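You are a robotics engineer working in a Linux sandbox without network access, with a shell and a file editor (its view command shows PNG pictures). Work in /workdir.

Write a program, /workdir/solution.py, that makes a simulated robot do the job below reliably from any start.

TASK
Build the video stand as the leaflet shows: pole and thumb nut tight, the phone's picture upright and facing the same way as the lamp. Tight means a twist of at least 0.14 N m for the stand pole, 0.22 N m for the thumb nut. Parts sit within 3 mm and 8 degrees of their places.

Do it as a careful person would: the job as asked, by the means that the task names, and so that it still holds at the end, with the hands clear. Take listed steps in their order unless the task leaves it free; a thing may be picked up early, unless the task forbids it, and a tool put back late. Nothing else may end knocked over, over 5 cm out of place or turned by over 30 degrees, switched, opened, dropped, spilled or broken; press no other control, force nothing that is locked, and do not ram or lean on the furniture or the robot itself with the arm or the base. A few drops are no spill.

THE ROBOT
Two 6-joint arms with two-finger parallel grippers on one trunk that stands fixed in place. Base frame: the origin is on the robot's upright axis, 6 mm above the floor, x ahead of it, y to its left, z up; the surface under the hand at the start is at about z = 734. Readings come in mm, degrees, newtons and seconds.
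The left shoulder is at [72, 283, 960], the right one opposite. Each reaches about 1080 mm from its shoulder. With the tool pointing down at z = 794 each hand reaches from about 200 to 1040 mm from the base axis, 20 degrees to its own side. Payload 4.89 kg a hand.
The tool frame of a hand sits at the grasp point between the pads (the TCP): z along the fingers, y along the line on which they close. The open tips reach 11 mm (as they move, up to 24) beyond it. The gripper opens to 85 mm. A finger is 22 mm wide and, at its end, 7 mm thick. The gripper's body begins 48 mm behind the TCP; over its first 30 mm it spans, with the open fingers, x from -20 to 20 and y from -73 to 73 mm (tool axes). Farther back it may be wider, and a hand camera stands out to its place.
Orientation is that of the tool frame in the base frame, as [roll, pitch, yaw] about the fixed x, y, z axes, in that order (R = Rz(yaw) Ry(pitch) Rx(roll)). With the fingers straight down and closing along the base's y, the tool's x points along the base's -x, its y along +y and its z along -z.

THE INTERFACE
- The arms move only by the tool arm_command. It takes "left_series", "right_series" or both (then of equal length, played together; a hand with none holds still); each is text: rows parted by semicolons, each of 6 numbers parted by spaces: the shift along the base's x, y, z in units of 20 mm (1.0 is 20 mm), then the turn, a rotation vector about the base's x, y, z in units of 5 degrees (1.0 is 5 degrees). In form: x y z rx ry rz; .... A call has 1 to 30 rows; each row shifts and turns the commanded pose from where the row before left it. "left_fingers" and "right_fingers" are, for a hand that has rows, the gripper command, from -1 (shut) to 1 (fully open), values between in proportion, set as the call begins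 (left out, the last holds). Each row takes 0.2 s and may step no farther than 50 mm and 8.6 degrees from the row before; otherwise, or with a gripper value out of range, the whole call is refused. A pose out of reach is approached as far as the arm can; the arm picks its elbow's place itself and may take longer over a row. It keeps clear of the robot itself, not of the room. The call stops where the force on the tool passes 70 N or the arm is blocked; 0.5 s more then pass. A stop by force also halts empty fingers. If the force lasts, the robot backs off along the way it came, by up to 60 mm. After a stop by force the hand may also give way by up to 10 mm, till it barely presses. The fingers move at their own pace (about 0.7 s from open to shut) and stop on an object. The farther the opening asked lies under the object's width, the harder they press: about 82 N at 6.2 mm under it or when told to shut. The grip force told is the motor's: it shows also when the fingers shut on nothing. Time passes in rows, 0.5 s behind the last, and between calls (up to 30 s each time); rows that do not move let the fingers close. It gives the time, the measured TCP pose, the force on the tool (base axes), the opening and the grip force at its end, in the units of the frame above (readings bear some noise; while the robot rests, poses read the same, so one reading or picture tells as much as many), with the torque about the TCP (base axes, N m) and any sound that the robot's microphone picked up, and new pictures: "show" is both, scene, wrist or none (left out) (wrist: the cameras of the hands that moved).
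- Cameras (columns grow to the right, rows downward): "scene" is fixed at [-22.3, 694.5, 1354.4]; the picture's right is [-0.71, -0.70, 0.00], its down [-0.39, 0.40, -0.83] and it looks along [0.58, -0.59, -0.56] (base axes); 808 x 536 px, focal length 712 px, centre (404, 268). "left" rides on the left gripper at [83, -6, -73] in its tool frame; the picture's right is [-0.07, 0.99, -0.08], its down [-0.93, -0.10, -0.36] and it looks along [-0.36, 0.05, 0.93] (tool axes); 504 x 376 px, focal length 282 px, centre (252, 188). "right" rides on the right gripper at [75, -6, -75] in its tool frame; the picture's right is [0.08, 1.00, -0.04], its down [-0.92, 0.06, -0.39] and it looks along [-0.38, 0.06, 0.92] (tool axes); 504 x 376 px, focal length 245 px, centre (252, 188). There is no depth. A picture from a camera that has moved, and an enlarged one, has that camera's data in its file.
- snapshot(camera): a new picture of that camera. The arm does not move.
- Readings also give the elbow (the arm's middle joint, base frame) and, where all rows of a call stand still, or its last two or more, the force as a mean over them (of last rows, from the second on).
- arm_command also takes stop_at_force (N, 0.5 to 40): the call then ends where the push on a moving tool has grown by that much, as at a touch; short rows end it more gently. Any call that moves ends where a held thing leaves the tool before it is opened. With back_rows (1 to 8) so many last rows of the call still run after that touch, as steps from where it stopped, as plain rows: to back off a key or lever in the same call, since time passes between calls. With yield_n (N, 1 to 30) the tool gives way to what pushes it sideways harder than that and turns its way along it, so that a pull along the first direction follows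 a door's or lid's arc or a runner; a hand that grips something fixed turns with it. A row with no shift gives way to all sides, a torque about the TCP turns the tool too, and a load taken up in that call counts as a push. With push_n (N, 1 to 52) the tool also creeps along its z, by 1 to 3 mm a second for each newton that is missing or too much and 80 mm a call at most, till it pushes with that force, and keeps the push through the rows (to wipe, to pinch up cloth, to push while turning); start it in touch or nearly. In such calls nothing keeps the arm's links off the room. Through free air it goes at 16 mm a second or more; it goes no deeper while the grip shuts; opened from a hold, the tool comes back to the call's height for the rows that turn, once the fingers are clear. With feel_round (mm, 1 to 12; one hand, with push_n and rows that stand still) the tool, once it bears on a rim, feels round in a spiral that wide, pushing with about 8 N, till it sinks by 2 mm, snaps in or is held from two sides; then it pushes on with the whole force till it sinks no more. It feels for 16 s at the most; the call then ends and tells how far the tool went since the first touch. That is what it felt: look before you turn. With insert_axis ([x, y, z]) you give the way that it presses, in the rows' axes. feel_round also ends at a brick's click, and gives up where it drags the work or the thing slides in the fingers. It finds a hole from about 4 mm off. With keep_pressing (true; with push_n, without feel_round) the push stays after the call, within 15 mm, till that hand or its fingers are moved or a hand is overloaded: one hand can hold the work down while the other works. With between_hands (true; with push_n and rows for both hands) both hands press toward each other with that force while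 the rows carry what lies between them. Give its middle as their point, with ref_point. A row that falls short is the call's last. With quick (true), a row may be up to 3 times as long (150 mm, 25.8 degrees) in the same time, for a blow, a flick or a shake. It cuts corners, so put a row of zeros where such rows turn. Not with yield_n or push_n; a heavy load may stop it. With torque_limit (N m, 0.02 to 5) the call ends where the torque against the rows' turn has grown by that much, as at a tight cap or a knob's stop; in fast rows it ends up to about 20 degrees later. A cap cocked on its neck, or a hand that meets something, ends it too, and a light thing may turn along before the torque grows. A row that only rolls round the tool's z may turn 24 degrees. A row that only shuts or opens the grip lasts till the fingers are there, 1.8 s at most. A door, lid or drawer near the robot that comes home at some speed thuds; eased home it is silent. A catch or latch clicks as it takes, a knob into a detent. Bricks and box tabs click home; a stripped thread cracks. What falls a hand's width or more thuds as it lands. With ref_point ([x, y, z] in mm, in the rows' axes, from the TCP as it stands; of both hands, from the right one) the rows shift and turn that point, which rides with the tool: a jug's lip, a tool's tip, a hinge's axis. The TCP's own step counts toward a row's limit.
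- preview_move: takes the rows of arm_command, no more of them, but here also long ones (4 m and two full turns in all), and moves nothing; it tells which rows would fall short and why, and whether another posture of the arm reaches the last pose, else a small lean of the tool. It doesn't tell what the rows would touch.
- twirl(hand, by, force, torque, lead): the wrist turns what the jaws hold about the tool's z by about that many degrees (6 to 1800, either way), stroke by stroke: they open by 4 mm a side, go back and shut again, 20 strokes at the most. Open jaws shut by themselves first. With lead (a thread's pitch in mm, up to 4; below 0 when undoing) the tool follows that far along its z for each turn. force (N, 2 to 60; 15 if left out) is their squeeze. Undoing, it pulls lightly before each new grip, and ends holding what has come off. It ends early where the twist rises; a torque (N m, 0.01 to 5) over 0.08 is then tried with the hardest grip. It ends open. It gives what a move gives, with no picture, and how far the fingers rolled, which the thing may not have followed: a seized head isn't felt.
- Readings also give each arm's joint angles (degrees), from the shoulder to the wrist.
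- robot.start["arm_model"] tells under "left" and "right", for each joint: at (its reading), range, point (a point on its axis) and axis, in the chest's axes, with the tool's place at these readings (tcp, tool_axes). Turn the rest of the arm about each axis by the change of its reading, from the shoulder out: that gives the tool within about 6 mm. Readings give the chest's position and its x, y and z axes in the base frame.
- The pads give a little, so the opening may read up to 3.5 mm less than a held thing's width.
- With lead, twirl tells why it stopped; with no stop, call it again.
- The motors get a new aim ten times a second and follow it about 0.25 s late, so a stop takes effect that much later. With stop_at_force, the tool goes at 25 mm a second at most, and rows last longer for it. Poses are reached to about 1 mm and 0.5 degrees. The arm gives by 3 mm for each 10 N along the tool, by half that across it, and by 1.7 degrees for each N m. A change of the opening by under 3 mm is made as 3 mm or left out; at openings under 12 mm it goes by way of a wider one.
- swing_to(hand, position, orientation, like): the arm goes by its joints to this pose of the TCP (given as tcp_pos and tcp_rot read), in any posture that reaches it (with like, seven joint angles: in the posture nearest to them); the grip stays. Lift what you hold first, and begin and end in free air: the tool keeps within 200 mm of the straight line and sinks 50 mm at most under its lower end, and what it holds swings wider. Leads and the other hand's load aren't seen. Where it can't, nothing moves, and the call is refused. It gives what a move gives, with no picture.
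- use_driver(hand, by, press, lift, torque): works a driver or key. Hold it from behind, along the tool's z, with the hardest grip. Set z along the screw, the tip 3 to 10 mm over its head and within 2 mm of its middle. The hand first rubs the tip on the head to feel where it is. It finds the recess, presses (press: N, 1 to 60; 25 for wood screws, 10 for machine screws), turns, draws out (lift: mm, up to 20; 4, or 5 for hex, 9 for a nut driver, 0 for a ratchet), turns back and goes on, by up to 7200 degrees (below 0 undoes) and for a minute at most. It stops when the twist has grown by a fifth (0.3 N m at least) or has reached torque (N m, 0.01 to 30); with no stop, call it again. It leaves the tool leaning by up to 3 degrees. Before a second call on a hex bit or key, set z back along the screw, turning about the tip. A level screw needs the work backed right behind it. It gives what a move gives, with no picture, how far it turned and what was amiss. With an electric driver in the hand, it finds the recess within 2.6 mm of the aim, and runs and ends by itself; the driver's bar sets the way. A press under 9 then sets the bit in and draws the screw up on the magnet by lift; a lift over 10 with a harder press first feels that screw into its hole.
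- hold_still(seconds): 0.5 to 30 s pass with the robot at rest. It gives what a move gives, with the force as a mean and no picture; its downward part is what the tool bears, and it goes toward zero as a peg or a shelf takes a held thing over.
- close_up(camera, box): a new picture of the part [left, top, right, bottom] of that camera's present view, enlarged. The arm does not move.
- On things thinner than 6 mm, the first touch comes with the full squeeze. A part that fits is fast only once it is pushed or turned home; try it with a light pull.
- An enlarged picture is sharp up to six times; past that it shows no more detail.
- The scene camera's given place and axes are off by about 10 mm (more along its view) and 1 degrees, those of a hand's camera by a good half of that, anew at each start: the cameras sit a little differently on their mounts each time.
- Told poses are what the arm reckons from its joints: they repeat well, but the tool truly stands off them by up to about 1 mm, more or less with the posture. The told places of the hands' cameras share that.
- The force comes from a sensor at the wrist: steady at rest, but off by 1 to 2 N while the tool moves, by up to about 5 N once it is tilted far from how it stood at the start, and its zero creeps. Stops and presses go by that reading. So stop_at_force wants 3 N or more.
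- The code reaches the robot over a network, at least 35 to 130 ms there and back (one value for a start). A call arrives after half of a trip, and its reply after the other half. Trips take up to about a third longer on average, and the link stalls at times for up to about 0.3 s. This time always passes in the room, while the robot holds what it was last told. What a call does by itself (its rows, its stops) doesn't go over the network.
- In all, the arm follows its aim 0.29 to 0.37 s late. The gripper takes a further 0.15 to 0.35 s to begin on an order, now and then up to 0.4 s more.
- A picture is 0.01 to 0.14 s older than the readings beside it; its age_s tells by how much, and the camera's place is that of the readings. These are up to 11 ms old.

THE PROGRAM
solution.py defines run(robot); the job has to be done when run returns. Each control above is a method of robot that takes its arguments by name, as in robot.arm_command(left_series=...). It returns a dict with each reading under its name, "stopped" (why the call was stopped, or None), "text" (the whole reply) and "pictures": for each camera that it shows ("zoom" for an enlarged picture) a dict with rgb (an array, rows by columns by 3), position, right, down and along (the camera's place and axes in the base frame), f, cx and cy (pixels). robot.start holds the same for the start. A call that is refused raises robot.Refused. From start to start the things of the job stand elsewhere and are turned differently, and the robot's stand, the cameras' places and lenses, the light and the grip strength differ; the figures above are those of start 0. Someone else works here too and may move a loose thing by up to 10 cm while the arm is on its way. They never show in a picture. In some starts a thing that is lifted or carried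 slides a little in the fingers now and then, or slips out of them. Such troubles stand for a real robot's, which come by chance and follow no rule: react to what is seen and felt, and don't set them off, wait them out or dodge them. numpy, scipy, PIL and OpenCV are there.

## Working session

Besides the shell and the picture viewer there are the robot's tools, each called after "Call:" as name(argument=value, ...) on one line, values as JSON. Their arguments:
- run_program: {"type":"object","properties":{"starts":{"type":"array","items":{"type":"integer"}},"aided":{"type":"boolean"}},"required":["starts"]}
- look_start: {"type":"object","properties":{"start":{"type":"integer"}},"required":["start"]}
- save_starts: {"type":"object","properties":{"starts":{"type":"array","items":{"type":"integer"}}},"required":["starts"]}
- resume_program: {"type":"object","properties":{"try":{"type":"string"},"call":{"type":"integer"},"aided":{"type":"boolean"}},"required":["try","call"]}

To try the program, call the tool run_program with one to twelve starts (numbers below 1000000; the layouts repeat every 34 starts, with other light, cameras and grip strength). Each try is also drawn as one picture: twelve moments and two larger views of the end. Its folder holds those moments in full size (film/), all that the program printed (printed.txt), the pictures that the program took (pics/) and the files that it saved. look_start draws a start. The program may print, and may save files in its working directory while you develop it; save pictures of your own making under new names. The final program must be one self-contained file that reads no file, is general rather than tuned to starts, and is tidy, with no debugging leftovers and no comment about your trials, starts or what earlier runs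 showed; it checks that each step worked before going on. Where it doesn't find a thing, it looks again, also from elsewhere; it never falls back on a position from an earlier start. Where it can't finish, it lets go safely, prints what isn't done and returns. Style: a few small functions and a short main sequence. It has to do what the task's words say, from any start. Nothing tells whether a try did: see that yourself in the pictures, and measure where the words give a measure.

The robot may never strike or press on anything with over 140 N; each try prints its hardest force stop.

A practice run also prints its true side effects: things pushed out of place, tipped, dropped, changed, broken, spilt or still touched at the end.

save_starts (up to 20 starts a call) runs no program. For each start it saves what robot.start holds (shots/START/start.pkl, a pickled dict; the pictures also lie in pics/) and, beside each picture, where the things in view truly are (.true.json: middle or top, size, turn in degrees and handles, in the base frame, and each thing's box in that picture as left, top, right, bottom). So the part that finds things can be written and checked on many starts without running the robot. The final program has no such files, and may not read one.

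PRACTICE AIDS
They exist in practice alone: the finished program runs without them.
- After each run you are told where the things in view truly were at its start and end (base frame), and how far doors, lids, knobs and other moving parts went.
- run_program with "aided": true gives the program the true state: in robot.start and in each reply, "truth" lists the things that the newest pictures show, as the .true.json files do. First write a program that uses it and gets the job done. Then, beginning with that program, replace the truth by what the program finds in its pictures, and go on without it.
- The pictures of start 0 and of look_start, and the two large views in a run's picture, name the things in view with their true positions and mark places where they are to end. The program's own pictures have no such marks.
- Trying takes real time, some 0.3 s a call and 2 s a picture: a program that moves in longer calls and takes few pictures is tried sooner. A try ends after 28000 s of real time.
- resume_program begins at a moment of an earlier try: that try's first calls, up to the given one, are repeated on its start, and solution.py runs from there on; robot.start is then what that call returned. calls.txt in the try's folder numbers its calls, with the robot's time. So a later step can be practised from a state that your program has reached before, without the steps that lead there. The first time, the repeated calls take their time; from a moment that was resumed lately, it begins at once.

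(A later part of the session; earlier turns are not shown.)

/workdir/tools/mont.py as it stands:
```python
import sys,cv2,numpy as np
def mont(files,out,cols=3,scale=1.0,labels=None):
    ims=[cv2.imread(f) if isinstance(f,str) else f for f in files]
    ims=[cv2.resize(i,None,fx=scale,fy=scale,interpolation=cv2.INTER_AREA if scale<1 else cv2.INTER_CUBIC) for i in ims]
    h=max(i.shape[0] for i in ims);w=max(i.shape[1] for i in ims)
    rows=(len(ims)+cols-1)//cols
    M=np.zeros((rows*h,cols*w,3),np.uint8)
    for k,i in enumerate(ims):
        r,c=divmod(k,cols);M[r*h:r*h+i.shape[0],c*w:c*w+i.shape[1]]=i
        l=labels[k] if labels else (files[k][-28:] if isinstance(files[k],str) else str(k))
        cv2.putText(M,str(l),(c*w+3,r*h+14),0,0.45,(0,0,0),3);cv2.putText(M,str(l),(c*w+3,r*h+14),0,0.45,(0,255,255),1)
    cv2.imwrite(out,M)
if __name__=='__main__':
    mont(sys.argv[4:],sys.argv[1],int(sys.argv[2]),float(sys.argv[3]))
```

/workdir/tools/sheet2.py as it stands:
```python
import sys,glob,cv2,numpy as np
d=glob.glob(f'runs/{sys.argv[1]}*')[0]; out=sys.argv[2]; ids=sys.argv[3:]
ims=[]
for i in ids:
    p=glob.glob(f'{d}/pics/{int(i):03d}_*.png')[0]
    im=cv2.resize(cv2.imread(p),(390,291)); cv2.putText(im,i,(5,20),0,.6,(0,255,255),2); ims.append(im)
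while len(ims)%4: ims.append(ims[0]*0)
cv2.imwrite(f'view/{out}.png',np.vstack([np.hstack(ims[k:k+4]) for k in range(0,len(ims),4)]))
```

View /workdir/view/f4.png

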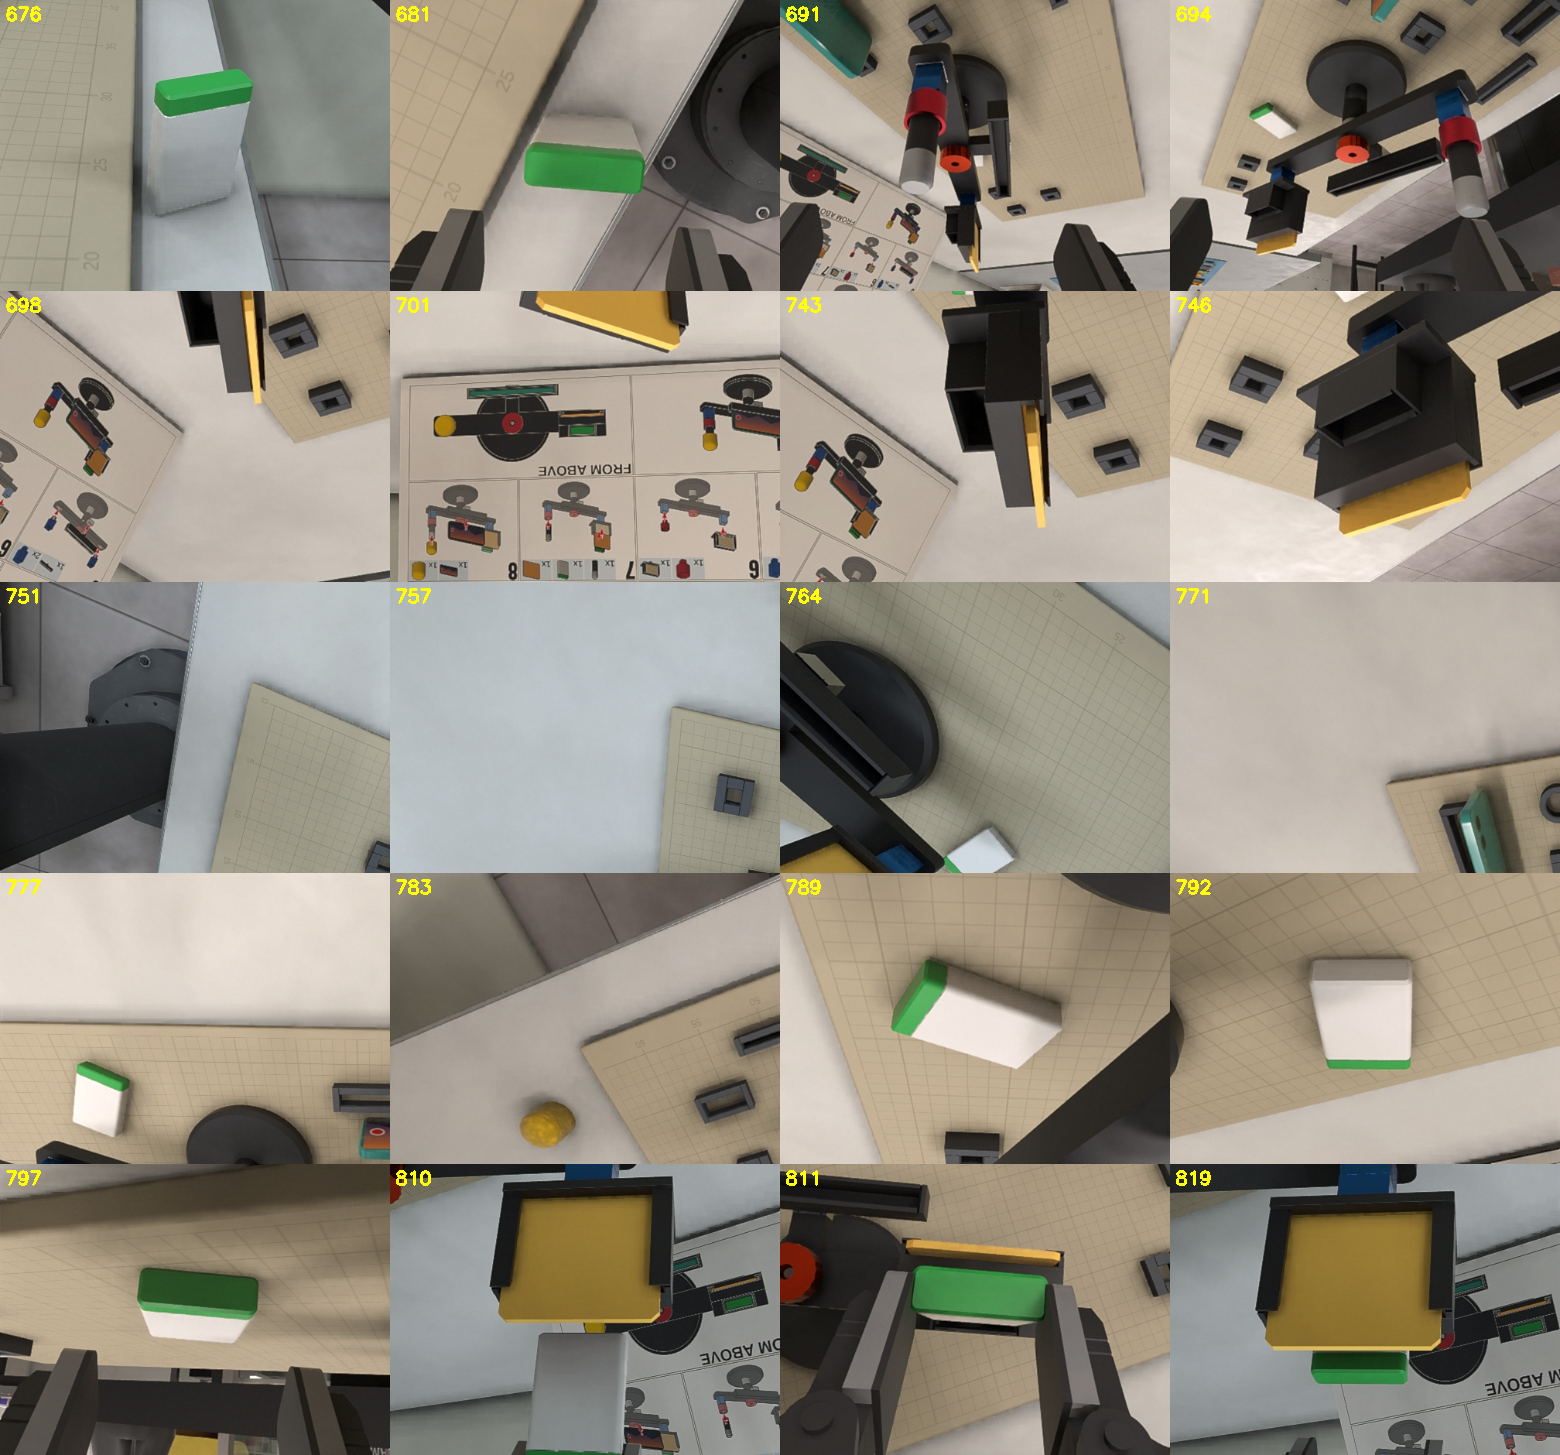

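```bash
cd /workdir && cat src/f_search.py
```

```text
# ---------------------------------------------------------------- finding things

LIKELY = 0.25       # the least likeness at which a thing counts as seen
SURE = 0.38         # the likeness from which no better pose is sought
WORK_AREA = (-480, -220), (480, 290)
ROUNDS = (8, 6, 4, 3, 2, 1.5)


def find_board(bench):
    """A first pose of the board, from the beige that the cameras see from high up; gives the views that this took."""
    xs, ys = np.mgrid[100:1000:3, -600:600:3]
    plane, views = np.dstack([xs, ys, np.full(xs.shape, TABLE_ABOUT + BOARD_TOP)]), []
    for ahead, aside in (580, 180), (430, 220), (700, 300):
        for arm in bench.arms:
            target = np.array([ahead, aside * arm.sign, TABLE_ABOUT])
            bench.travel(arm, vantages(arm, target, (0,), (5, 15), (560, 500, 450)))
            views.append(bench.wide_view(arm, 500))
        beige = sum(view.sample(BEIGE, view.project(plane)).astype(int) for view in views) > 0
        labels = ndimage.label(ndimage.binary_opening(beige, iterations=3))[0]
        sizes = np.bincount(labels[labels > 0], minlength=1)
        centre, sides, yaw = cv2.minAreaRect(plane[sizes[labels] > sizes.max() / 5][:, :2].astype(np.float32))
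        if np.allclose(sorted(sides, reverse=True), 2 * BOARD_HALF, rtol=0.2):
            yaw = (yaw + 90 * (sides[0] < sides[1])) % 180 - 180
            bench.board.pose, bench.board.size = pose((*centre, TABLE_ABOUT), Z * yaw), max(sides) / 2 / BOARD_HALF[0]
            return views
    raise Setback("the work board is nowhere to be seen")


def sweep(bench, bearings):
    """Wide views of each half of the board and the table round it."""
    views = []
    for arm in bench.arms:
        bench.park(bench.other(arm))
        target, distance = put(bench.board.pose, np.array([-200 * arm.sign, 15, 0])), 1.5 * arm.focal
        for bearing in np.multiply(bearings, -arm.sign) + heading(bench.board.pose) + 90:
            if bench.travel(arm, vantages(arm, target, (bearing,), (27, 18, 9), (distance, distance + 50))):
                views.append(bench.wide_view(arm, distance))
    return views


def calibrate(bench, views):
    """Finds the board, the size of the set and how the cameras truly sit on the hands."""
    outline = replace(bench.board, kind=BOARD_OUTLINE)
    fit([[outline]], views, [], (30, 24, 18, 12, 8), calibrate=True)
    bench.board = replace(outline, kind=BOARD)
    fit([[bench.board]], views, [], (8, 6, 6, 4, 4, 3, 2, 1.5), calibrate=True)
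    for part in bench.parts:
        part.size = bench.board.size


def grid_over(bench, low, high):
    """Points over a stretch of the table, given by two corners in the board's frame."""
    points = np.moveaxis(np.mgrid[low[0]:high[0]:3, low[1]:high[1]:3, 0:1], 0, -1)
    return bench.ground(put(bench.board.pose, points)) + np.arange(3, 72, 3)[:, None] * Z


def flipped(thing, turn):
    return replace(thing, pose=turned(thing.pose, thing.pose[:3, :3] @ turn, thing.middle))


def settled(bench, views, guess):
    """The guess fitted to the pictures, in its tilt unless another is clearly better, with its likeness."""
    kept, free, others = replace(guess), replace(guess), bench.things()
    return best_first([(fit([[kept]], views, others, ROUNDS, level=[kept])[0], kept),
                       (fit([[free]], views, others, ROUNDS[:3] + ROUNDS)[0] - 0.04, free)])[0]


def bettered(settle, score, thing):
    """A poor match, settled anew from poses round about it, since what has fallen may lean anyhow."""
    best = score, thing
    for angle in (25, 42, 16) if score < SURE else ():
        axes, last = (X, Y, Z, -X, -Y, -Z), best[1]
        guessed = [flipped(last, turn) for turn in (*np.multiply(axes, angle), *thing.kind.twins)]
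        guessed += [replace(last, pose=last.pose @ pose(12 * axis)) for axis in axes]
        best = best_first([best, *map(settle, guessed)])[0]
    return best if best[0] > max(score, LIKELY) + 0.05 else (score, thing)


def rough_match(bench, thing, blob, views):
    """The quick score of the thing in the blob, with the best guesses at its pose and the views that show it."""
    middle = blob.mean(0)
    views = [view for view in views if view.shows(middle[None], [])[0]]
    views = sorted(views, key=lambda view: norm(view.eye - middle) / view.focal)[:5]
    places = thinned(np.unique(bench.ground(blob).round(), axis=0), 500)
    ranked = best_first(guess for tilt in thing.kind.rests for guess in guesses(thing, tilt, views, places))
    return ranked[0][0] / (len(views) + 1), [guess for score, guess in ranked[:4] if score > 0], views


def match(bench, views, guess):
    """The guess fitted to the views, with its likeness; that is less if it floats or is sunk in."""
    score, thing = settled(bench, views, guess)
    return score * (1 - 0.3 * ramp(abs(bench.height(put(thing.frame, thing.shape.corners)).min()), 4, 10)), thing


def search(bench, wanted, views, grid):
    """Gives a pose to each missing one of the wanted things that the views show, from the largest to the smallest."""
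    wanted = [thing for thing in wanted if thing.pose is None]
    chosen = {colour: coloured(colour, views, grid) for colour in {thing.shape.colours[0] for thing in wanted}}
    for thing in sorted(wanted, key=lambda thing: -thing.shape.radius):
        colour, length = thing.shape.colours[0], extent(thing.shape.hulls[0].points)
        large = [blob for blob in blobs(colour, views, grid, chosen[colour], bench.things()) if extent(blob) > 0.35 * length]
        rough = best_first(rough_match(bench, thing, blob, views) for blob in large[:12])
        if found := [(*match(bench, near, guess), near) for _, guessed, near in rough[:3] for guess in guessed]:
            score, best, near = best_first(found)[0]
            score, best = bettered(partial(match, bench, near), score, best)
            thing.pose = best.pose if score > LIKELY else None


def survey(bench):
    """Finds the board, the leaflet and the parts, looking again from elsewhere while any is missing."""
    views = find_board(bench) + sweep(bench, (0, 90, 180, -90))
    calibrate(bench, views)
    for bearings in (), (45, -45), (135, -135):
        views += sweep(bench, bearings) if bearings else []
        search(bench, [bench.leaflet], views, grid_over(bench, (-100, 170), (300, 380)))
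        search(bench, bench.parts, views, grid_over(bench, *WORK_AREA))
        if all(thing.pose is not None for thing in (bench.leaflet, *bench.parts)):
            break
    fit([[thing] for thing in bench.things(bench.leaflet)], views, bench.things(), (3, 2, 1.5), True, level=bench.parts)


def go_and_see(bench, arm, points, eyes, slants, distance, share=0.55):
    """Takes the hand's camera to where it sees that share of the points, from another side than those eyes do."""
    middle, other = points.mean(0), bench.other(arm)
    bodies = [(thing.shape, thing.frame) for thing in bench.things()
              if thing.shape.gap(put(inv(thing.frame), points)).max() > 1] + [(other.hand, other.tool)]

    def good(tool):
        eye = (tool @ arm.mount)[:3, 3]
        return (all(45 < angle_between(eye - middle, taken - middle) < 140 for taken in eyes)
                and in_sight(points, eye, bodies).mean() > share)
    bearings = np.multiply((-45, -15, -75, 15, -105, 45, -135, 90, 135, 180), arm.sign)
    bench.set_fingers(arm, OPEN)
    return bench.travel(arm, filter(good, vantages(arm, middle, bearings, slants, (distance, distance + 90))))


def close_views(bench, thing):
    """Two enlarged views of the thing from different sides, by the nearer hand if it can."""
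    views, points, radius = [], put(thing.frame, thinned(thing.shape.cloud, 60)), thing.shape.radius
    for arm in sorted(bench.arms, key=lambda arm: -arm.sign * thing.middle[1]):
        while len(views) < 2 and not arm.busy and go_and_see(
                bench, arm, points, [view.eye for view in views], (50, 30), 170 + radius):
            views.append(bench.close_view(arm, thing.middle, 2 * radius + 40))
    return views


def phone_marks(bench, phone, views):
    """How well the phone's faces bear out its pose.

    Its picture has a warm sky over dark hills, and its green back has two lenses in an upper corner.
    """
    def warmth(xs, side, z):
        points, seen = put(phone.frame, np.array([(x, 4.3 * side, z) for x in xs])), []
        for view in views:
            if unit(view.eye - phone.middle) @ phone.pose[:3, 1] * side > 0.2:
                columns, rows = view.project(points[view.shows(points, bench.things(bench.parts[-1]))]).round().astype(int).T
                seen += [(red - green) / (red + green) for red, green, _ in view.blurred(0.8)[rows, columns] + 10.0]
        return np.mean(seen) if seen else np.nan
    sky, hills = (warmth((-52, -36, 36, 52), -1, z) for z in (50, 14))
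    lenses, blank, back = warmth((-52, -36), 1, 50), warmth((-15, 36, 52), 1, 50), warmth((-40, 0, 40), 1, 32)
    return np.nansum([sky, sky - hills, -back, lenses - blank, 0.03 * phone.pose[2, 2]])


def sight(bench, thing, least):
    """Measures the thing's pose from near by and gives the views; where it isn't there, its place is forgotten."""
    views = close_views(bench, thing)
    settle = partial(settled, bench, views)
    score, best = bettered(settle, *best_first(settle(flipped(thing, turn)) for turn in (0 * Z, *thing.kind.twins))[0])
    if thing.kind is PHONE:
        best = max((flipped(best, axis * 180) for axis in (0 * Z, Z, X, Y)), key=lambda way: phone_marks(bench, way, views))
    thing.pose = best.pose if score > least else None
    return views


def locate(bench, thing):
    """Sights the thing; where it is no longer in its place, searches for it from ever new sides and on its seat.

    The diffuser's ends look alike: where it has toppled, the lower one is that which is nearer to where it stood.
    """
    last = bench.board.pose if thing.pose is None else thing.pose
    for attempt in range(7):
        if attempt == 2 and thing.parent and thing.parent.fitted:
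            thing.pose = pose(Z * 3) @ thing.seats()[0]
        if thing.pose is None:
            search(bench, [thing], sweep(bench, np.array([0, 100, -100]) + 25 * attempt), grid_over(bench, *WORK_AREA))
        views = [] if thing.pose is None else sight(bench, thing, LIKELY - 0.01 * attempt)
        if thing.pose is not None:
            if thing.kind is DIFFUSER and abs(thing.pose[2, 2]) < 0.7:
                thing.pose = min(thing.pose, flipped(thing, X * 180).pose, key=lambda way: norm((way - last)[:2, 3]))
            return views
        for view in views:
            view.arm.barred.append(view.told @ inv(view.arm.mount))
    raise Setback(f"the {thing.name} is nowhere to be seen")


def locate_bar(bench, bar):
    """Measures the stand's place and turn by its bar; tells whether that is still about where it was."""
    views, axle = close_views(bench, bar), bar.pose[:3, 3]
    spin = max(range(-80, 81, 2), key=lambda spin: sum(
        view.agreement(replace(bar, pose=turned(bar.pose, Z * spin, axle)), axle[None], axle) for view in views) - abs(spin) / 20)
    for part in bench.stand(bar):
        part.pose = turned(part.pose, Z * spin, axle)
    return fit([bench.stand(bar)], views, bench.things(), ROUNDS, level=[bar])[0] > LIKELY


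def locate_stand(bench):
    """Measures where the foot is by now, with all that is fitted to it."""
    foot, pole, bar, *_ = bench.parts
    if bar.fitted and locate_bar(bench, bar):
        return
    locate(bench, foot)
    for part in bench.stand(foot)[:0:-1]:
        part.pose = pose((pole.seats()[0] - pole.pose)[:3, 3]) @ part.pose
    if bar.fitted:
        locate_bar(bench, bar)
```

```bash
cd /workdir && python tools/sheet2.py 041_start115290 f5 764 765 766 767 771 772 773 774 777 778 779 780 783 784 785 786; for i in 786 789 792 797 810 811 819 820 824; do echo $i $(cat runs/041_start115290/pics/${i}_zoom.json); done; cat dev/off.py; cat dev/main_x.py; cat dev/trace.py
```

```text
786 {"position": [317.5, -213.5, 1041.5], "right": [0.4708, 0.8822, 0.0031], "down": [0.7524, -0.4033, 0.5207], "along": [0.4606, -0.2428, -0.8537], "f": 470.2, "cx": 0.0, "cy": 0.0, "age_s": 0.039}
789 {"position": [557.4, -235.0, 878.3], "right": [-0.9854, 0.1652, -0.0411], "down": [0.0643, 0.5847, 0.8087], "along": [0.1576, 0.7943, -0.5868], "f": 709.9, "cx": 249.1, "cy": 190.9, "age_s": 0.021}
792 {"position": [457.5, 39.6, 878.1], "right": [0.6328, 0.7733, -0.0388], "down": [0.4727, -0.3462, 0.8104], "along": [0.6133, -0.5311, -0.5846], "f": 709.5, "cx": 250.2, "cy": 192.7, "age_s": 0.03}
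797 {"position": [722.2, -162.0, 790.5], "right": [-0.5223, -0.8498, -0.0711], "down": [-0.2722, 0.0872, 0.9584], "along": [-0.8081, 0.5199, -0.2768], "f": 619.9, "cx": 284.6, "cy": 152.7, "age_s": 0.015}
810 {"position": [393.3, 57.9, 1015.7], "right": [0.6322, 0.772, -0.0659], "down": [0.3608, -0.2181, 0.9067], "along": [0.6857, -0.597, -0.4165], "f": 896.6, "cx": 246.2, "cy": 231.8, "age_s": 0.014}
811 {"position": [586.0, -107.3, 1078.1], "right": [0.4517, 0.8884, 0.0809], "down": [0.8683, -0.4172, -0.2684], "along": [-0.2047, 0.1914, -0.9599], "f": 552.5, "cx": 289.1, "cy": 64.2, "age_s": 0.035}
819 {"position": [393.3, 57.9, 1015.6], "right": [0.6322, 0.772, -0.0659], "down": [0.3608, -0.2182, 0.9067], "along": [0.6857, -0.597, -0.4165], "f": 975.6, "cx": 239.1, "cy": 268.9, "age_s": 0.029}
820 {"position": [608.2, -120.0, 1052.1], "right": [0.4517, 0.8885, 0.0809], "down": [0.8682, -0.4169, -0.2693], "along": [-0.2056, 0.1919, -0.9596], "f": 565.9, "cx": 279.8, "cy": 151.9, "age_s": 0.017}
824 {"position": [348.8, -354.0, 1004.8], "right": [-0.7717, 0.6351, -0.0362], "down": [0.3499, 0.4714, 0.8095], "along": [0.5311, 0.612, -0.5859], "f": 377.2, "cx": 234.9, "cy": 190.2, "age_s": 0.029}
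import os; os.environ["OFFLINE"]="1"
import sys,glob; sys.path[:0]=['/workdir/dev','/workdir/tools']
import core
from core import *
from mont import mont
from types import SimpleNamespace as NS
def unpack(b,packed):
    out=[]
    for p in packed:
        arm=b.arms[p['side']=='right']; arm.white=np.ones(3); arm.mount_error=p['mount_error']
        t=p['told']
        v=View(arm,dict(right=t[:3,0],down=t[:3,1],along=t[:3,2],position=t[:3,3],f=p['focal'],cx=p['centre'][0]+.5,cy=p['centre'][1]+.5),cv2.imdecode(p['png'],1),p['grain']*p['focal'],[(hand_shape(o),f) for o,f in p['hands']])
        out.append(v)
    return out
def survey_of(s):
    f=sorted(glob.glob(f'/workdir/runs/*_start{s}/survey.pkl'))[-1]
    d=pickle.load(open(f,'rb')); b=Bench(NS(start=d['start'])); b.board.pose,b.board.size=d['board']
    return b,unpack(b,d['views']),d['truth']
def calibrated(s):
    b,views,truth=survey_of(s); calibrate(b,views); return b,views,truth
HAVE=sorted({int(f.split('start')[1].split('/')[0]) for f in glob.glob('/workdir/runs/01[1-9]_*/survey.pkl')+glob.glob('/workdir/runs/0[2-9]?_*/survey.pkl')+glob.glob('/workdir/runs/[1-9]??_*/survey.pkl')})
def crops(b,views,p,n=5,r=40,zoom=3):
    out=[]
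    for v in sorted([v for v in views if v.shows(p[None],[])[0]],key=lambda v:norm(v.eye-p)/v.focal)[:n]:
        im=overlay(v,b.things(),b.things(),zoom); u=v.project(p)*zoom
        out.append(cv2.getRectSubPix(im,(2*r*zoom,2*r*zoom),(float(u[0]),float(u[1]))))
    return out+[np.zeros((8,8,3),np.uint8)]*(n-len(out))
def measured(f):
    d=pickle.load(open(f,'rb')); t=d['things']; run=f.rsplit('/',1)[0]
    st=pickle.load(open(sorted(glob.glob(run+'/state_*.pkl'))[0],'rb')); b=Bench(NS(start=st['start']))
    by={x.name:x for x in (b.board,b.leaflet,*b.parts)}
    for n,p,s in d['others']+t: by[n].pose,by[n].size=p,s
    views=unpack(b,d['views']); part=by[t[0][0]]; group=[by[x[0]] for x in t[1:]]
    i=int(np.argmin([norm(h[1][:3,3]-part.middle) for h in views[0].hands]))
    return b,views,part,group,views[0].hands[i][1],i
def from_pics(run,state,a,z):
    """views rebuilt from the run's pictures a..z: list of (number, view, wide)"""
    b=load_state(NS(Refused=KeyboardInterrupt),f'/workdir/runs/{run}/state_{state}.pkl'); P=[]
    for f in glob.glob(f'/workdir/runs/{run}/pics/*_zoom.png'):
        n=int(f.split('/')[-1].split('_')[0])
        if a<=n<=z: P.append(dict(json.load(open(f[:-3]+'json')),n=n,file=f))
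    P.sort(key=lambda p:p['n']); out=[]
    def rgb(p): return cv2.imread(p['file'])[...,::-1]
    while P:
        p=P[0]; wide=len(P)>3 and norm(np.subtract(P[3]['position'],p['position']))<1
        arm=min(b.arms,key=lambda a:abs(p['f']/2-a.focal)) if wide else b.arms[int(p['position'][1]<-50)]
        hands=[(hand_shape(85),camera_pose(p)@inv(arm.mount))]
        if wide:
            im=joined(*(joined(rgb(u),rgb(l)).swapaxes(0,1) for u,l in (P[:2],P[2:4]))).swapaxes(0,1)
            out.append((p['n'],View(arm,p,im,1.5*arm.focal,hands),True)); P=P[4:]
        else: out.append((p['n'],View(arm,p,rgb(p),220,hands),False)); P=P[1:]
    return b,out
def pics_of(run,n,k=2):
    """numbers of the first and last of the k pictures that end with call n"""
    calls=[int(l.split()[0]) for l in open(f'/workdir/runs/{run}/calls.txt') if 'close_up' in l]
    nums=sorted(int(f.split('/')[-1].split('_')[0]) for f in glob.glob(f'/workdir/runs/{run}/pics/*_zoom.png'))
    i=calls.index(n)-len(calls); return nums[i-k+1],nums[i]
_load = load_state
def load_state(robot, path):
    b = _load(robot, path); Spy.n = 417
    for a in b.arms: a.aim = None
    b.settle(); return b
def run(robot): resume_with(robot, '/workdir/runs/035_start13/state_lamps_riser.pkl')
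import traceback
BENCH = []; TIGHT = []
def traced(name, before=None, after=None):
    f = globals()[name]
    def g(*a, **k):
        if before: before(*a, **k)
        r = f(*a, **k)
        if after: after(r, *a, **k)
        return r
    globals()[name] = g
def short(part): return part.name.replace(' ', '_').replace("'", '')
def aided(): return bool(Spy.truth)
traced('survey', lambda b: BENCH.append(b), lambda r, b: (log('surveyed; missing', [p.name for p in b.parts if p.pose is None], 'k %.3f' % b.board.size), save_state(b, 'survey')))
traced('install', lambda b, p: (log('=====', p.name), save_state(b, short(p) + '_again' * p.fitted)))
traced('grasp', lambda b, p, plan: (log('grasp', p.name, plan.arm.side, 'cost %.1f w %.1f lean %.0f/%.0f' % (plan.cost, plan.width, lean(p.pose @ inv(plan.hold)), lean(plan.target @ inv(plan.hold))), 'err', error_of(p) if aided() else '')),
       lambda r, b, p, plan: feel(plan.arm, '   held', p.pose @ inv(plan.hold)))
traced('lower', None, lambda r, arm, target, depth: feel(arm, '   lowered %.1f' % r, target @ inv(arm.hold)))
def _ti(r, part, plan, torque, push):
    b = BENCH[0]; feel(plan.arm, '   tighten %s %.2f push %d roll %.0f' % (r, torque, push, plan.arm.roll), on_axis(plan.arm, part))
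    log('   Mz', ' '.join(MZ)); MZ.clear()
    if not r: EVENTS.append(f'c{Spy.n} loose')
    if aided(): truly(b, *b.parts[:4]); TIGHT.append([(true_of(b.parts[i]) or {}).get('yaw') for i in (0, 1, 3)])
def _t0(part, plan, *a):
    MZ.clear(); feel(plan.arm, '   snug roll %.0f' % plan.arm.roll, on_axis(plan.arm, part))
    if aided(): truly(BENCH[0], *BENCH[0].parts[:4])
traced('tighten', _t0, _ti)
MZ = []; _follow = Arm.follow
def _fo(arm, poses, opening=None, **o):
    r = _follow(arm, poses, opening, **o)
    if 'push_n' in o: MZ.append('%d' % round(100 * arm.moment[2]))
    return r
Arm.follow = _fo
traced('set_down', lambda b, arm, t: log('set_down', arm.load.name, t[:3, 3], 'tilt %.0f' % angle_between(t[:3, 2], Z)))
traced('shove', lambda b, p, arm, tool, shift: (EVENTS.append(f'c{Spy.n} shove'), log('shove', p.name, arm.side, 'lean %.0f' % lean(tool), shift, error_of(p) if aided() else '')), lambda r, b, p, *a: aided() and report(b, p))
traced('hand_over', lambda b, p, *a: log('hand_over', p.name))
traced('sweep', lambda b, bearings: log('sweep', bearings))
traced('sight', None, lambda r, b, t, least: log('   sight', t.name, len(r), 'views', 'LOST' if t.pose is None else error_of(t) if aided() else t.middle))
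def verdict(b):
    for c in ('scene', 'left', 'right'): b.robot.snapshot(camera=c)
    T = {p.name: true_of(p) if p.pose is not None else None for p in b.parts}; out = []; bad = []
    def frame(p):
        t = T[p.name]; sym = p.kind.symmetry; own = heading(p.pose)
        yaw = own if sym == ROUND else own + (t['yaw'] - own + sym / 2) % sym - sym / 2 if p.kind is not LAMP else t['yaw'] - 90 * round((t['yaw'] - own) / 90)
        return pose(t['centre'], Z * yaw) @ pose(-p.shape.middle * p.size)
    for p in b.parts[1:]:
        if not T[p.name] or not T[p.parent.name]: bad.append(p.name + '?'); continue
        d = put(inv(frame(p.parent)), frame(p)[:3, 3]) - np.multiply(p.seat, p.size); tilt = T[p.name].get('tilt') or 0
        out += ['%s %.1f/%d' % (p.name[-5:], norm(d), tilt)] * bool(norm(d) > 1.9 or tilt > 2)
        if norm(d) > 2.6 or tilt > 6: bad.append(p.name)
    for p in b.parts[8], b.parts[13]:
        if T[p.name] and T['cross bar']:
            d = (T[p.name]['yaw'] - T['cross bar']['yaw'] + 180) % 360 - 180; out.append('yaw %d' % d)
            if abs(d) > 5: bad.append(p.name + ' yaw')
    out.append('turns %s' % [T[n] and T[n].get('yaw') for n in ('stand foot', 'stand pole', 'thumb nut')] + ' were %s' % TIGHT[-1:])
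    log('VERDICT', 'OK' if not bad else f'BAD {bad}', '|', ' '.join(out))
def guarded(body, robot):
    try: body(robot)
    except Exception: traceback.print_exc(file=sys.stdout); EVENTS.insert(0, 'CRASH')
    print('-' * 1800)
    if BENCH and aided(): verdict(BENCH[0])
    print('EVENTS', ' '.join(EVENTS)[:600])
_print = print; EVENTS = []
def print(*a, **k):
    if a and str(a[0]).startswith(('Trying', 'Stopped')): EVENTS.append(f'c{Spy.n} ' + a[0].replace('Trying again: ', ''))
    _print(*a, **k)
_run = run
def run(robot): guarded(_run, Spy(robot))
def resume_with(robot, path):
    global Bench, survey
    robot = Spy(robot); b = load_state(robot, path); BENCH.append(b)
    _install = install; Bench = lambda r: b; survey = lambda b: None
    done = [p for p in b.parts if p.fitted]; globals()['install'] = lambda b, p: done.remove(p) if p in done else _install(b, p)
    if b.parts[1].fitted:
        _ls = locate_stand
        def once(b): globals()['locate_stand'] = _ls
        globals()['locate_stand'] = once
    guarded(_run, robot)
traced('press_home', lambda b, p: aided() and truly(b, p.parent, p), lambda r, b, p: aided() and truly(b, p.parent, p))
_move = Arm.move
def _mo(arm, goal, step=45, **o):
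    r = _move(arm, goal, step, **o)
    if step == 1: feel(arm, '     pull', goal)
    if sys._getframe(1).f_code.co_name == 'press_home' and o:
        feel(arm, '      press %s' % bool(r), goal); BENCH[0].robot.snapshot(camera=BENCH[0].other(arm).side); aided() and truly(BENCH[0], BENCH[0].parts[9], BENCH[0].parts[12])
    return r
Arm.move = _mo

def _ct(r, b, arm, slack):
    part = arm.load; feel(arm, '   caught %s rise %.1f roll %.0f' % (bool(r), (part.pose - part.seats()[0])[2, 3], arm.roll), on_axis(arm, part)); aided() and truly(b, part.parent, part)
    r or EVENTS.append(f'c{Spy.n} uncaught')
traced('catch_thread', lambda b, arm, slack: log('   start roll %.0f lean %.1f slack %.1f' % (arm.roll, lean(arm.tool), slack)), _ct)
```

View /workdir/view/f5.png

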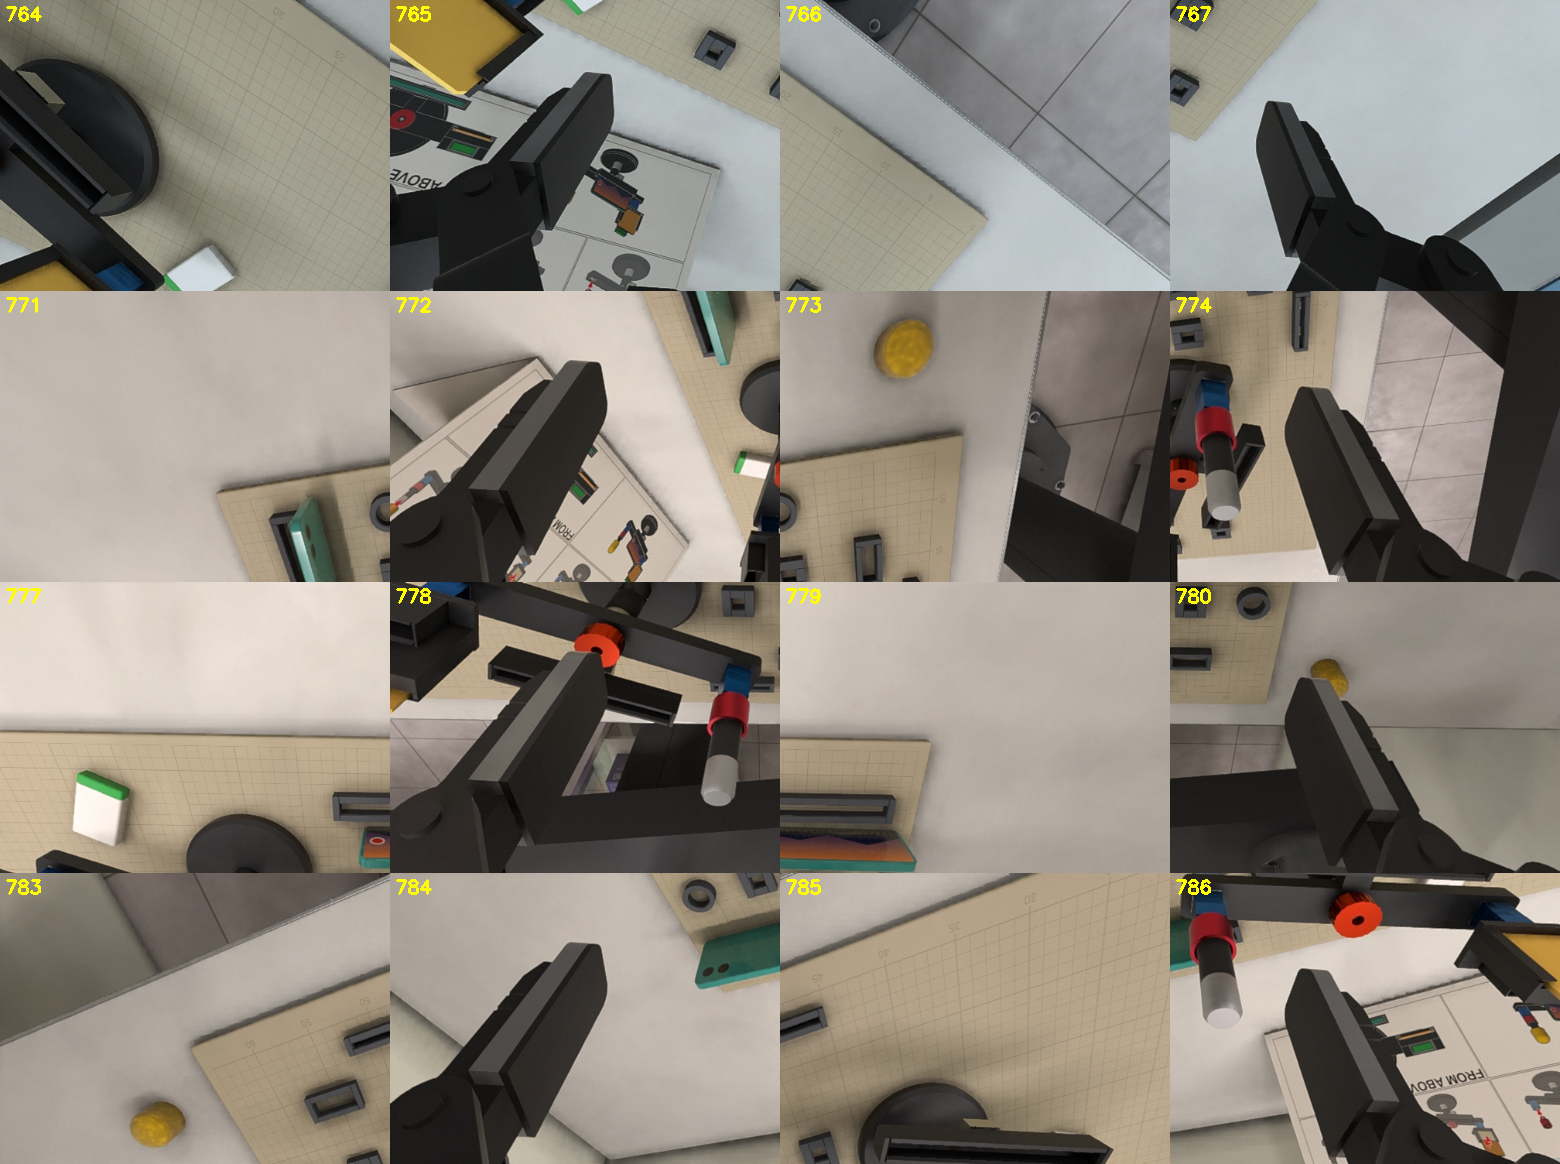

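Call:
save_starts(starts=[115290])

```text
shots/115290: start.pkl, pics/000_scene.true.json, pics/000_right.true.json, pics/000_left.true.json
```

```bash
cd /workdir && cat dev/hooks.py; sed -n 1,198p src/a_geometry.py
```

```text
# ================================================================ dev hooks
import time, pickle, os, sys, json
np.set_printoptions(precision=1, suppress=True, linewidth=220)
T0 = time.time()
def log(*a): print(f"[{time.time()-T0:5.0f}|{time.process_time():4.0f}|c{Spy.n}]", *a, flush=True)
class Spy:
    n = 0; truth = {}; last = None
    def __init__(s, robot):
        s._r = robot; s.Refused = robot.Refused; s.start = dict(robot.start); s.note(robot.start)
    def note(s, r):
        ts = r.get('truth') or []
        for name in {t['name'] for t in ts}:
            new = [t for t in ts if t['name'] == name]
            if name == 'riser' and len(new) == 1:
                old = Spy.truth.get(name, [])
                old = sorted(old, key=lambda t: -norm(np.subtract(t['centre'], new[0]['centre'])))[:1]
                new += [t for t in old if norm(np.subtract(t['centre'], new[0]['centre'])) > 15]
            Spy.truth[name] = new
    def __getattr__(s, name):
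        def call(**kw):
            r = getattr(s._r, name)(**kw); Spy.n += 1; s.note(r); Spy.last = r if 'left_moment' in r else Spy.last
            if name not in ('close_up', 'snapshot'):
                extra = [l for l in r['text'].split('\n') if l and not l.startswith(('t:', 'left_', 'right_', 'chest', 'left joints allow', 'right joints allow', 'truth')) and 'stops so far' not in l]
                extra = [l.replace('the force on the tool changed by as much as was asked', 'touch').replace("; the commanded pose now lies on the row's line, as far along as the tool got", '') for l in extra]
                if extra and not (len(extra) == 1 and extra[0].endswith('touch')): log('   <', name, [k for k in kw if 'series' not in k], ' | '.join(extra)[:400])
            return r
        return call
def pack(views):
    return [dict(side=v.arm.side, told=v.told, focal=v.focal, centre=v.centre, grain=v.grain, white=v.arm.white, mount_error=v.arm.mount_error,
                 png=cv2.imencode('.png', v.image)[1], hands=[(OPENING.get(id(s), 85), f) for s, f in v.hands]) for v in views]
OPENING = {}
_hand_shape = hand_shape
def hand_shape(*o):
    s = _hand_shape(*o); OPENING[id(s)] = o[0]; return s
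def slim(start):
    st = dict(start); st['pictures'] = {k: dict(v, rgb=None) for k, v in start['pictures'].items()}; return st
def overlay(view, things, others=(), zoom=1, colour=(0, 255, 255)):
    im = cv2.resize(view.image[..., ::-1], None, fx=zoom, fy=zoom, interpolation=cv2.INTER_CUBIC)
    for t in things:
        if t.pose is None or not view.covers(t): continue
        pts = put(t.frame, t.shape.seen_edges(put(inv(t.frame), view.eye), 900)[0])
        pts = pts[view.shows(pts, [o for o in others if o.name != t.name])]
        for u in ((view.project(pts) + .5) * zoom - .5).round().astype(int): im[u[1], u[0]] = colour
    return im
def true_of(thing, truth=None):
    name = 'riser' if 'riser' in thing.name else {'leaflet': 'video stand leaflet', 'work board': 'beige work board'}.get(thing.name, thing.name)
    ts = (truth or Spy.truth).get(name)
    return min(ts, key=lambda t: norm(t['centre'] - thing.middle)) if ts else None
def error_of(thing, truth=None):
    t = true_of(thing, truth)
    if t is None: return None
    d = thing.middle - t['centre']; sym = thing.kind.symmetry; tilt = angle_between(thing.pose[:3, 2], Z)
    dy = 0 if sym == ROUND or t.get('tilt', 0) > 10 else (heading(thing.pose) - t['yaw'] + sym / 2) % sym - sym / 2
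    return np.r_[d, dy, tilt - t.get('tilt', 0)]
def save_state(bench, tag):
    d = dict(call=Spy.n, start=slim(bench.robot.start), things=[(t.pose, t.size, t.fitted) for t in (bench.board, bench.leaflet, *bench.parts)],
             arms=[dict({k: v for k, v in vars(a).items() if k not in ('robot', 'load')}, load=a.load and bench.parts.index(a.load)) for a in bench.arms])
    pickle.dump(d, open(f'state_{tag}.pkl', 'wb')); log('STATE', tag)
def load_state(robot, path):
    d = pickle.load(open(path, 'rb')); robot.start = d['start']; bench = Bench(robot); Spy.n = d['call']
    for t, v in zip((bench.board, bench.leaflet, *bench.parts), d['things']): t.pose, t.size, t.fitted = v
    for a, v in zip(bench.arms, d['arms']): vars(a).update(v); a.load = None if v['load'] is None else bench.parts[v['load']]
    return bench
def report(bench, *things):
    bench.robot.snapshot(camera='scene')
    for t in things: log('   err', t.name, error_of(t), 'tilt %.1f' % angle_between(t.pose[:3, 2], Z), (true_of(t) or {}).get('foot_top_z'))
def feel(arm, tag, goal=None):
    r = Spy.last; h = arm.side
    log(tag, 'd', (arm.tool - goal)[:3, 3] if goal is not None else arm.tool[:3, 3], 'F', r[h + '_wrist_force'], 'M', r[h + '_moment'], 'open', r[h + '_opening'], r[h + '_grip_force'])
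_fit = fit; SHOT = [0]
def fit(groups, views, others, reaches, *a, **k):
    before = [g[0].pose.copy() for g in groups]; r = _fit(groups, views, others, reaches, *a, **k); who = sys._getframe(1).f_code.co_name
    if who not in ('settled', 'calibrate', 'survey', '<module>') and views and os.environ.get('OFFLINE') is None:
        log('   fit', who, *[f"{g[0].name} {s:.2f} moved {(g[0].pose - b)[:3, 3]} {turn_between(b, g[0].pose)}" for g, s, b in zip(groups, r, before)])
        things = [t for g in groups for t in g]
        cv2.imwrite(f'ov_{Spy.n:04d}_{who}.jpg', np.hstack([overlay(v, things, others, 1.5) for v in views]), [1, 92])
        pickle.dump(dict(views=pack(views), things=[(t.name, t.pose, t.size) for t in things], others=[(t.name, t.pose, t.size) for t in others]), open(f'fit_{Spy.n:04d}_{who}.pkl', 'wb'))
    return r
def truly(bench, *things):
    bench.robot.snapshot(camera='scene')
    log('   TRUE', *[f"{t.name[-6:]} {u['centre']} y{u.get('yaw')} t{u.get('tilt')} {u.get('foot_top_z', u.get('top_z'))};" for t in things for u in [true_of(t)] if u])
"""Builds the live video stand in the order of its leaflet.

The hand cameras find each part by matching a model of it to their pictures. Grips and paths are chosen for their
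clearance, a part is measured again in the hand above its seat, and every step is checked by camera or by force.
Lengths are in mm, angles in degrees and forces in N; a pose is a 4 x 4 matrix, in the base frame unless said.
"""
from contextlib import suppress
from dataclasses import dataclass, replace
from functools import cached_property, lru_cache, partial
from itertools import islice, pairwise, product

import cv2
import numpy as np
from numpy.linalg import inv, norm
from scipy import ndimage
from scipy.spatial import ConvexHull, KDTree
from scipy.spatial.distance import cdist
from scipy.spatial.transform import Rotation


class Setback(Exception):
    """A step did not go as planned."""


# ---------------------------------------------------------------- geometry

X, Y, Z = np.eye(3)


def pose(shift=(0, 0, 0), turn=(0, 0, 0)):
    matrix = np.eye(4)
    matrix[:3, :3] = cv2.Rodrigues(np.radians(turn))[0]
    matrix[:3, 3] = shift
    return matrix


def put(frame, points):
    return points @ frame[:3, :3].T + frame[:3, 3]


def unit(vectors):
    return vectors / (norm(vectors, axis=-1, keepdims=True) + 1e-12)


def turn_between(start, end):
    """The rotation vector that turns one pose into the other."""
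    return Rotation.from_matrix(end[:3, :3] @ start[:3, :3].T).as_rotvec(degrees=True)


def angle_between(a, b):
    return np.degrees(np.arccos(np.clip(unit(a) @ unit(b), -1, 1)))


def alike(a, b, distance, angle):
    return norm(a[:3, 3] - b[:3, 3]) < distance and norm(turn_between(a, b)) < angle


def heading(frame):
    return np.degrees(np.arctan2(frame[1, 0], frame[0, 0]))


def turned(frame, turn, pivot):
    return pose(pivot, turn) @ pose(-pivot) @ frame


def line(start, end, step=45):
    """Poses on the straight way to the end, each within one row of the one before."""
    shift, turn = end[:3, 3] - start[:3, 3], turn_between(start, end)
    count = int(max(norm(shift) / step, norm(turn) / 8)) + 1
    return [pose(shift * t) @ turned(start, turn * t, start[:3, 3]) for t in np.arange(1, count + 1) / count]


def in_rows(stations):
    """A path through the stations in as few rows as the arm takes."""
    kept = [stations[0]]
    for here, after in pairwise(stations[1:]):
        if len(line(kept[-1], after)) > 2:
            kept.append(here)
    return [tool for a, b in pairwise(kept + stations[-1:]) for tool in line(a, b)]


def best_first(scored):
    return sorted(scored, key=lambda item: -item[0])


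def first_of(results):
    return next(filter(None, results), None)


def extent(points):
    return norm(np.ptp(points, axis=0))


def thinned(items, most):
    return items if len(items) <= most else items[np.linspace(0, len(items) - 1, most).astype(int)]


def box(x, y, z, at=(0, 0)):
    """The corners of a box; x and y are half widths or ranges, z is a range."""
    spans = [(-span, span) if np.isscalar(span) else span for span in (x, y, z)]
    return np.array(list(product(*spans)), float) + (*at, 0)


def rod(*rings, at=(0, 0)):
    """The corners of a round body, from rings of (radius, height)."""
    a = np.linspace(0, 2 * np.pi, 4 * int(2.5 * np.sqrt(rings[0][0])), endpoint=False)
    return np.vstack([np.c_[r * np.cos(a), r * np.sin(a), z + 0 * a] for r, z in rings]) + (*at, 0)


def patch(x, y, z, at=(0, 0)):
    return box(x, y, (z - 0.01, z + 0.02), at)


def spot(radius, z, at=(0, 0)):
    return rod((radius, z - 0.01), (radius, z + 0.02), at=at)


class Shape:
    """A body made of convex solids, each given as (colour, corners)."""

    def __init__(self, *solids):
        self.colours = [colour for colour, _ in solids]
        self.hulls = [ConvexHull(corners) for _, corners in solids]
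        self.steps = [np.clip(np.ptp(corners, axis=0).max() / 60, 1.5, 6) for _, corners in solids]
        planes = [np.unique(hull.equations.round(5), axis=0) for hull in self.hulls]
        self.planes = np.vstack(planes)
        self.firsts = np.cumsum([0] + [len(p) for p in planes[:-1]])
        self.corners = np.vstack([corners for _, corners in solids])
        self.middle = (self.corners.min(0) + self.corners.max(0)) / 2
        self.radius = norm(self.corners - self.middle, axis=1).max()

    @cached_property
    def edges(self):
        """Samples along the edges: points, tangents, the normals of the two faces that meet there, and colours."""
        samples = []
        for hull, step, colour in zip(self.hulls, self.steps, self.colours):
            for (face, k), other in np.ndenumerate(hull.neighbors):
                normals = hull.equations[[face, other], :3]
                a, b = hull.points[np.delete(hull.simplices[face], k)]
                if other > face and normals[0] @ normals[1] < 0.9999 and norm(b - a) > 0.3:
                    count = max(1, round(norm(b - a) / step))
                    samples += [(a + (b - a) * (i + 0.5) / count, unit(b - a), *normals, colour) for i in range(count)]
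        return [np.array(column) for column in zip(*samples)]

    @cached_property
    def skin(self):
        """Samples of the outer faces: points, normals and colours."""
        random, samples, colours = np.random.default_rng(0), [], []
        for hull, step, colour in zip(self.hulls, self.steps, self.colours):
            a, b, c = hull.points[hull.simplices.T]
            areas = norm(np.cross(b - a, c - a), axis=1)
            faces = random.choice(len(areas), int(hull.area / step ** 2 / 3), p=areas / areas.sum())
            points = np.einsum("nk,nkj->nj", random.dirichlet((1, 1, 1), len(faces)), hull.points[hull.simplices[faces]])
            samples.append(np.c_[points, hull.equations[faces, :3]])
            colours += [colour] * len(faces)
        points, normals = np.hsplit(np.vstack(samples), 2)
        outer = self.gap(points + 0.005 * normals) > 0
        return points[outer], normals[outer], np.array(colours)[outer]

    @cached_property
    def cloud(self):
        """Evenly spread points that stand for the body in clearance checks."""
        points = np.vstack([self.corners, self.edges[0], self.skin[0]])
        return points[np.unique((points / 3).round(), axis=0, return_index=True)[1]]

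    def gap(self, points):
        """How far each point lies outside the body."""
        heights = self.planes[:, :3] @ points.T + self.planes[:, 3:]
        return np.min([rows.max(0) for rows in np.split(heights, self.firsts[1:])], axis=0)

    def hides(self, points, eye):
        """Whether the body lies between each point and the eye; the eye's own housing does not count."""
        near = points @ self.planes[:, :3].T + self.planes[:, 3]
        drop = near - (self.planes[:, :3] @ eye + self.planes[:, 3]) + 1e-9
        crossing = near / drop
        enters = np.maximum.reduceat(np.where(drop > 0, crossing, 0), self.firsts, axis=1)
        leaves = np.minimum.reduceat(np.where(drop < 0, crossing, 1), self.firsts, axis=1)
        return (enters < np.minimum(leaves, 1 - 25 / norm(points - eye, axis=1, keepdims=True))).any(1)

    def seen_edges(self, eye, most):
        """Points on the edges that show from the eye, the way out across each and, on the outline, the colour within."""
        points, _, left, right, _ = self.edges
        a, b = ((eye - points) * left).sum(1) > 0, ((eye - points) * right).sum(1) > 0
        chosen = thinned(np.flatnonzero((a != b) | (a & ((left * right).sum(1) < 0.6))), most)
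        chosen = chosen[~self.hides(points[chosen] + 0.1 * (left[chosen] + right[chosen]), eye)]
        points, tangents, left, right, colours = (column[chosen] for column in self.edges)
        across = unit(np.cross(tangents, points - eye))
        across *= np.sign((across * (left + right)).sum(1, keepdims=True) + 1e-9)
        return points, across, np.where(self.hides(2 * (points + across) - eye, eye), ANY, colours)

    def seen_skin(self, eye, most):
        """Points and colours of the coloured faces that show from the eye."""
        points, normals, colours = self.skin
        facing = thinned(np.flatnonzero(((unit(eye - points) * normals).sum(1) > 0.3) & (colours != ANY)), most)
        facing = facing[~self.hides(points[facing] + 0.1 * normals[facing], eye)]
        return points[facing], colours[facing]
```

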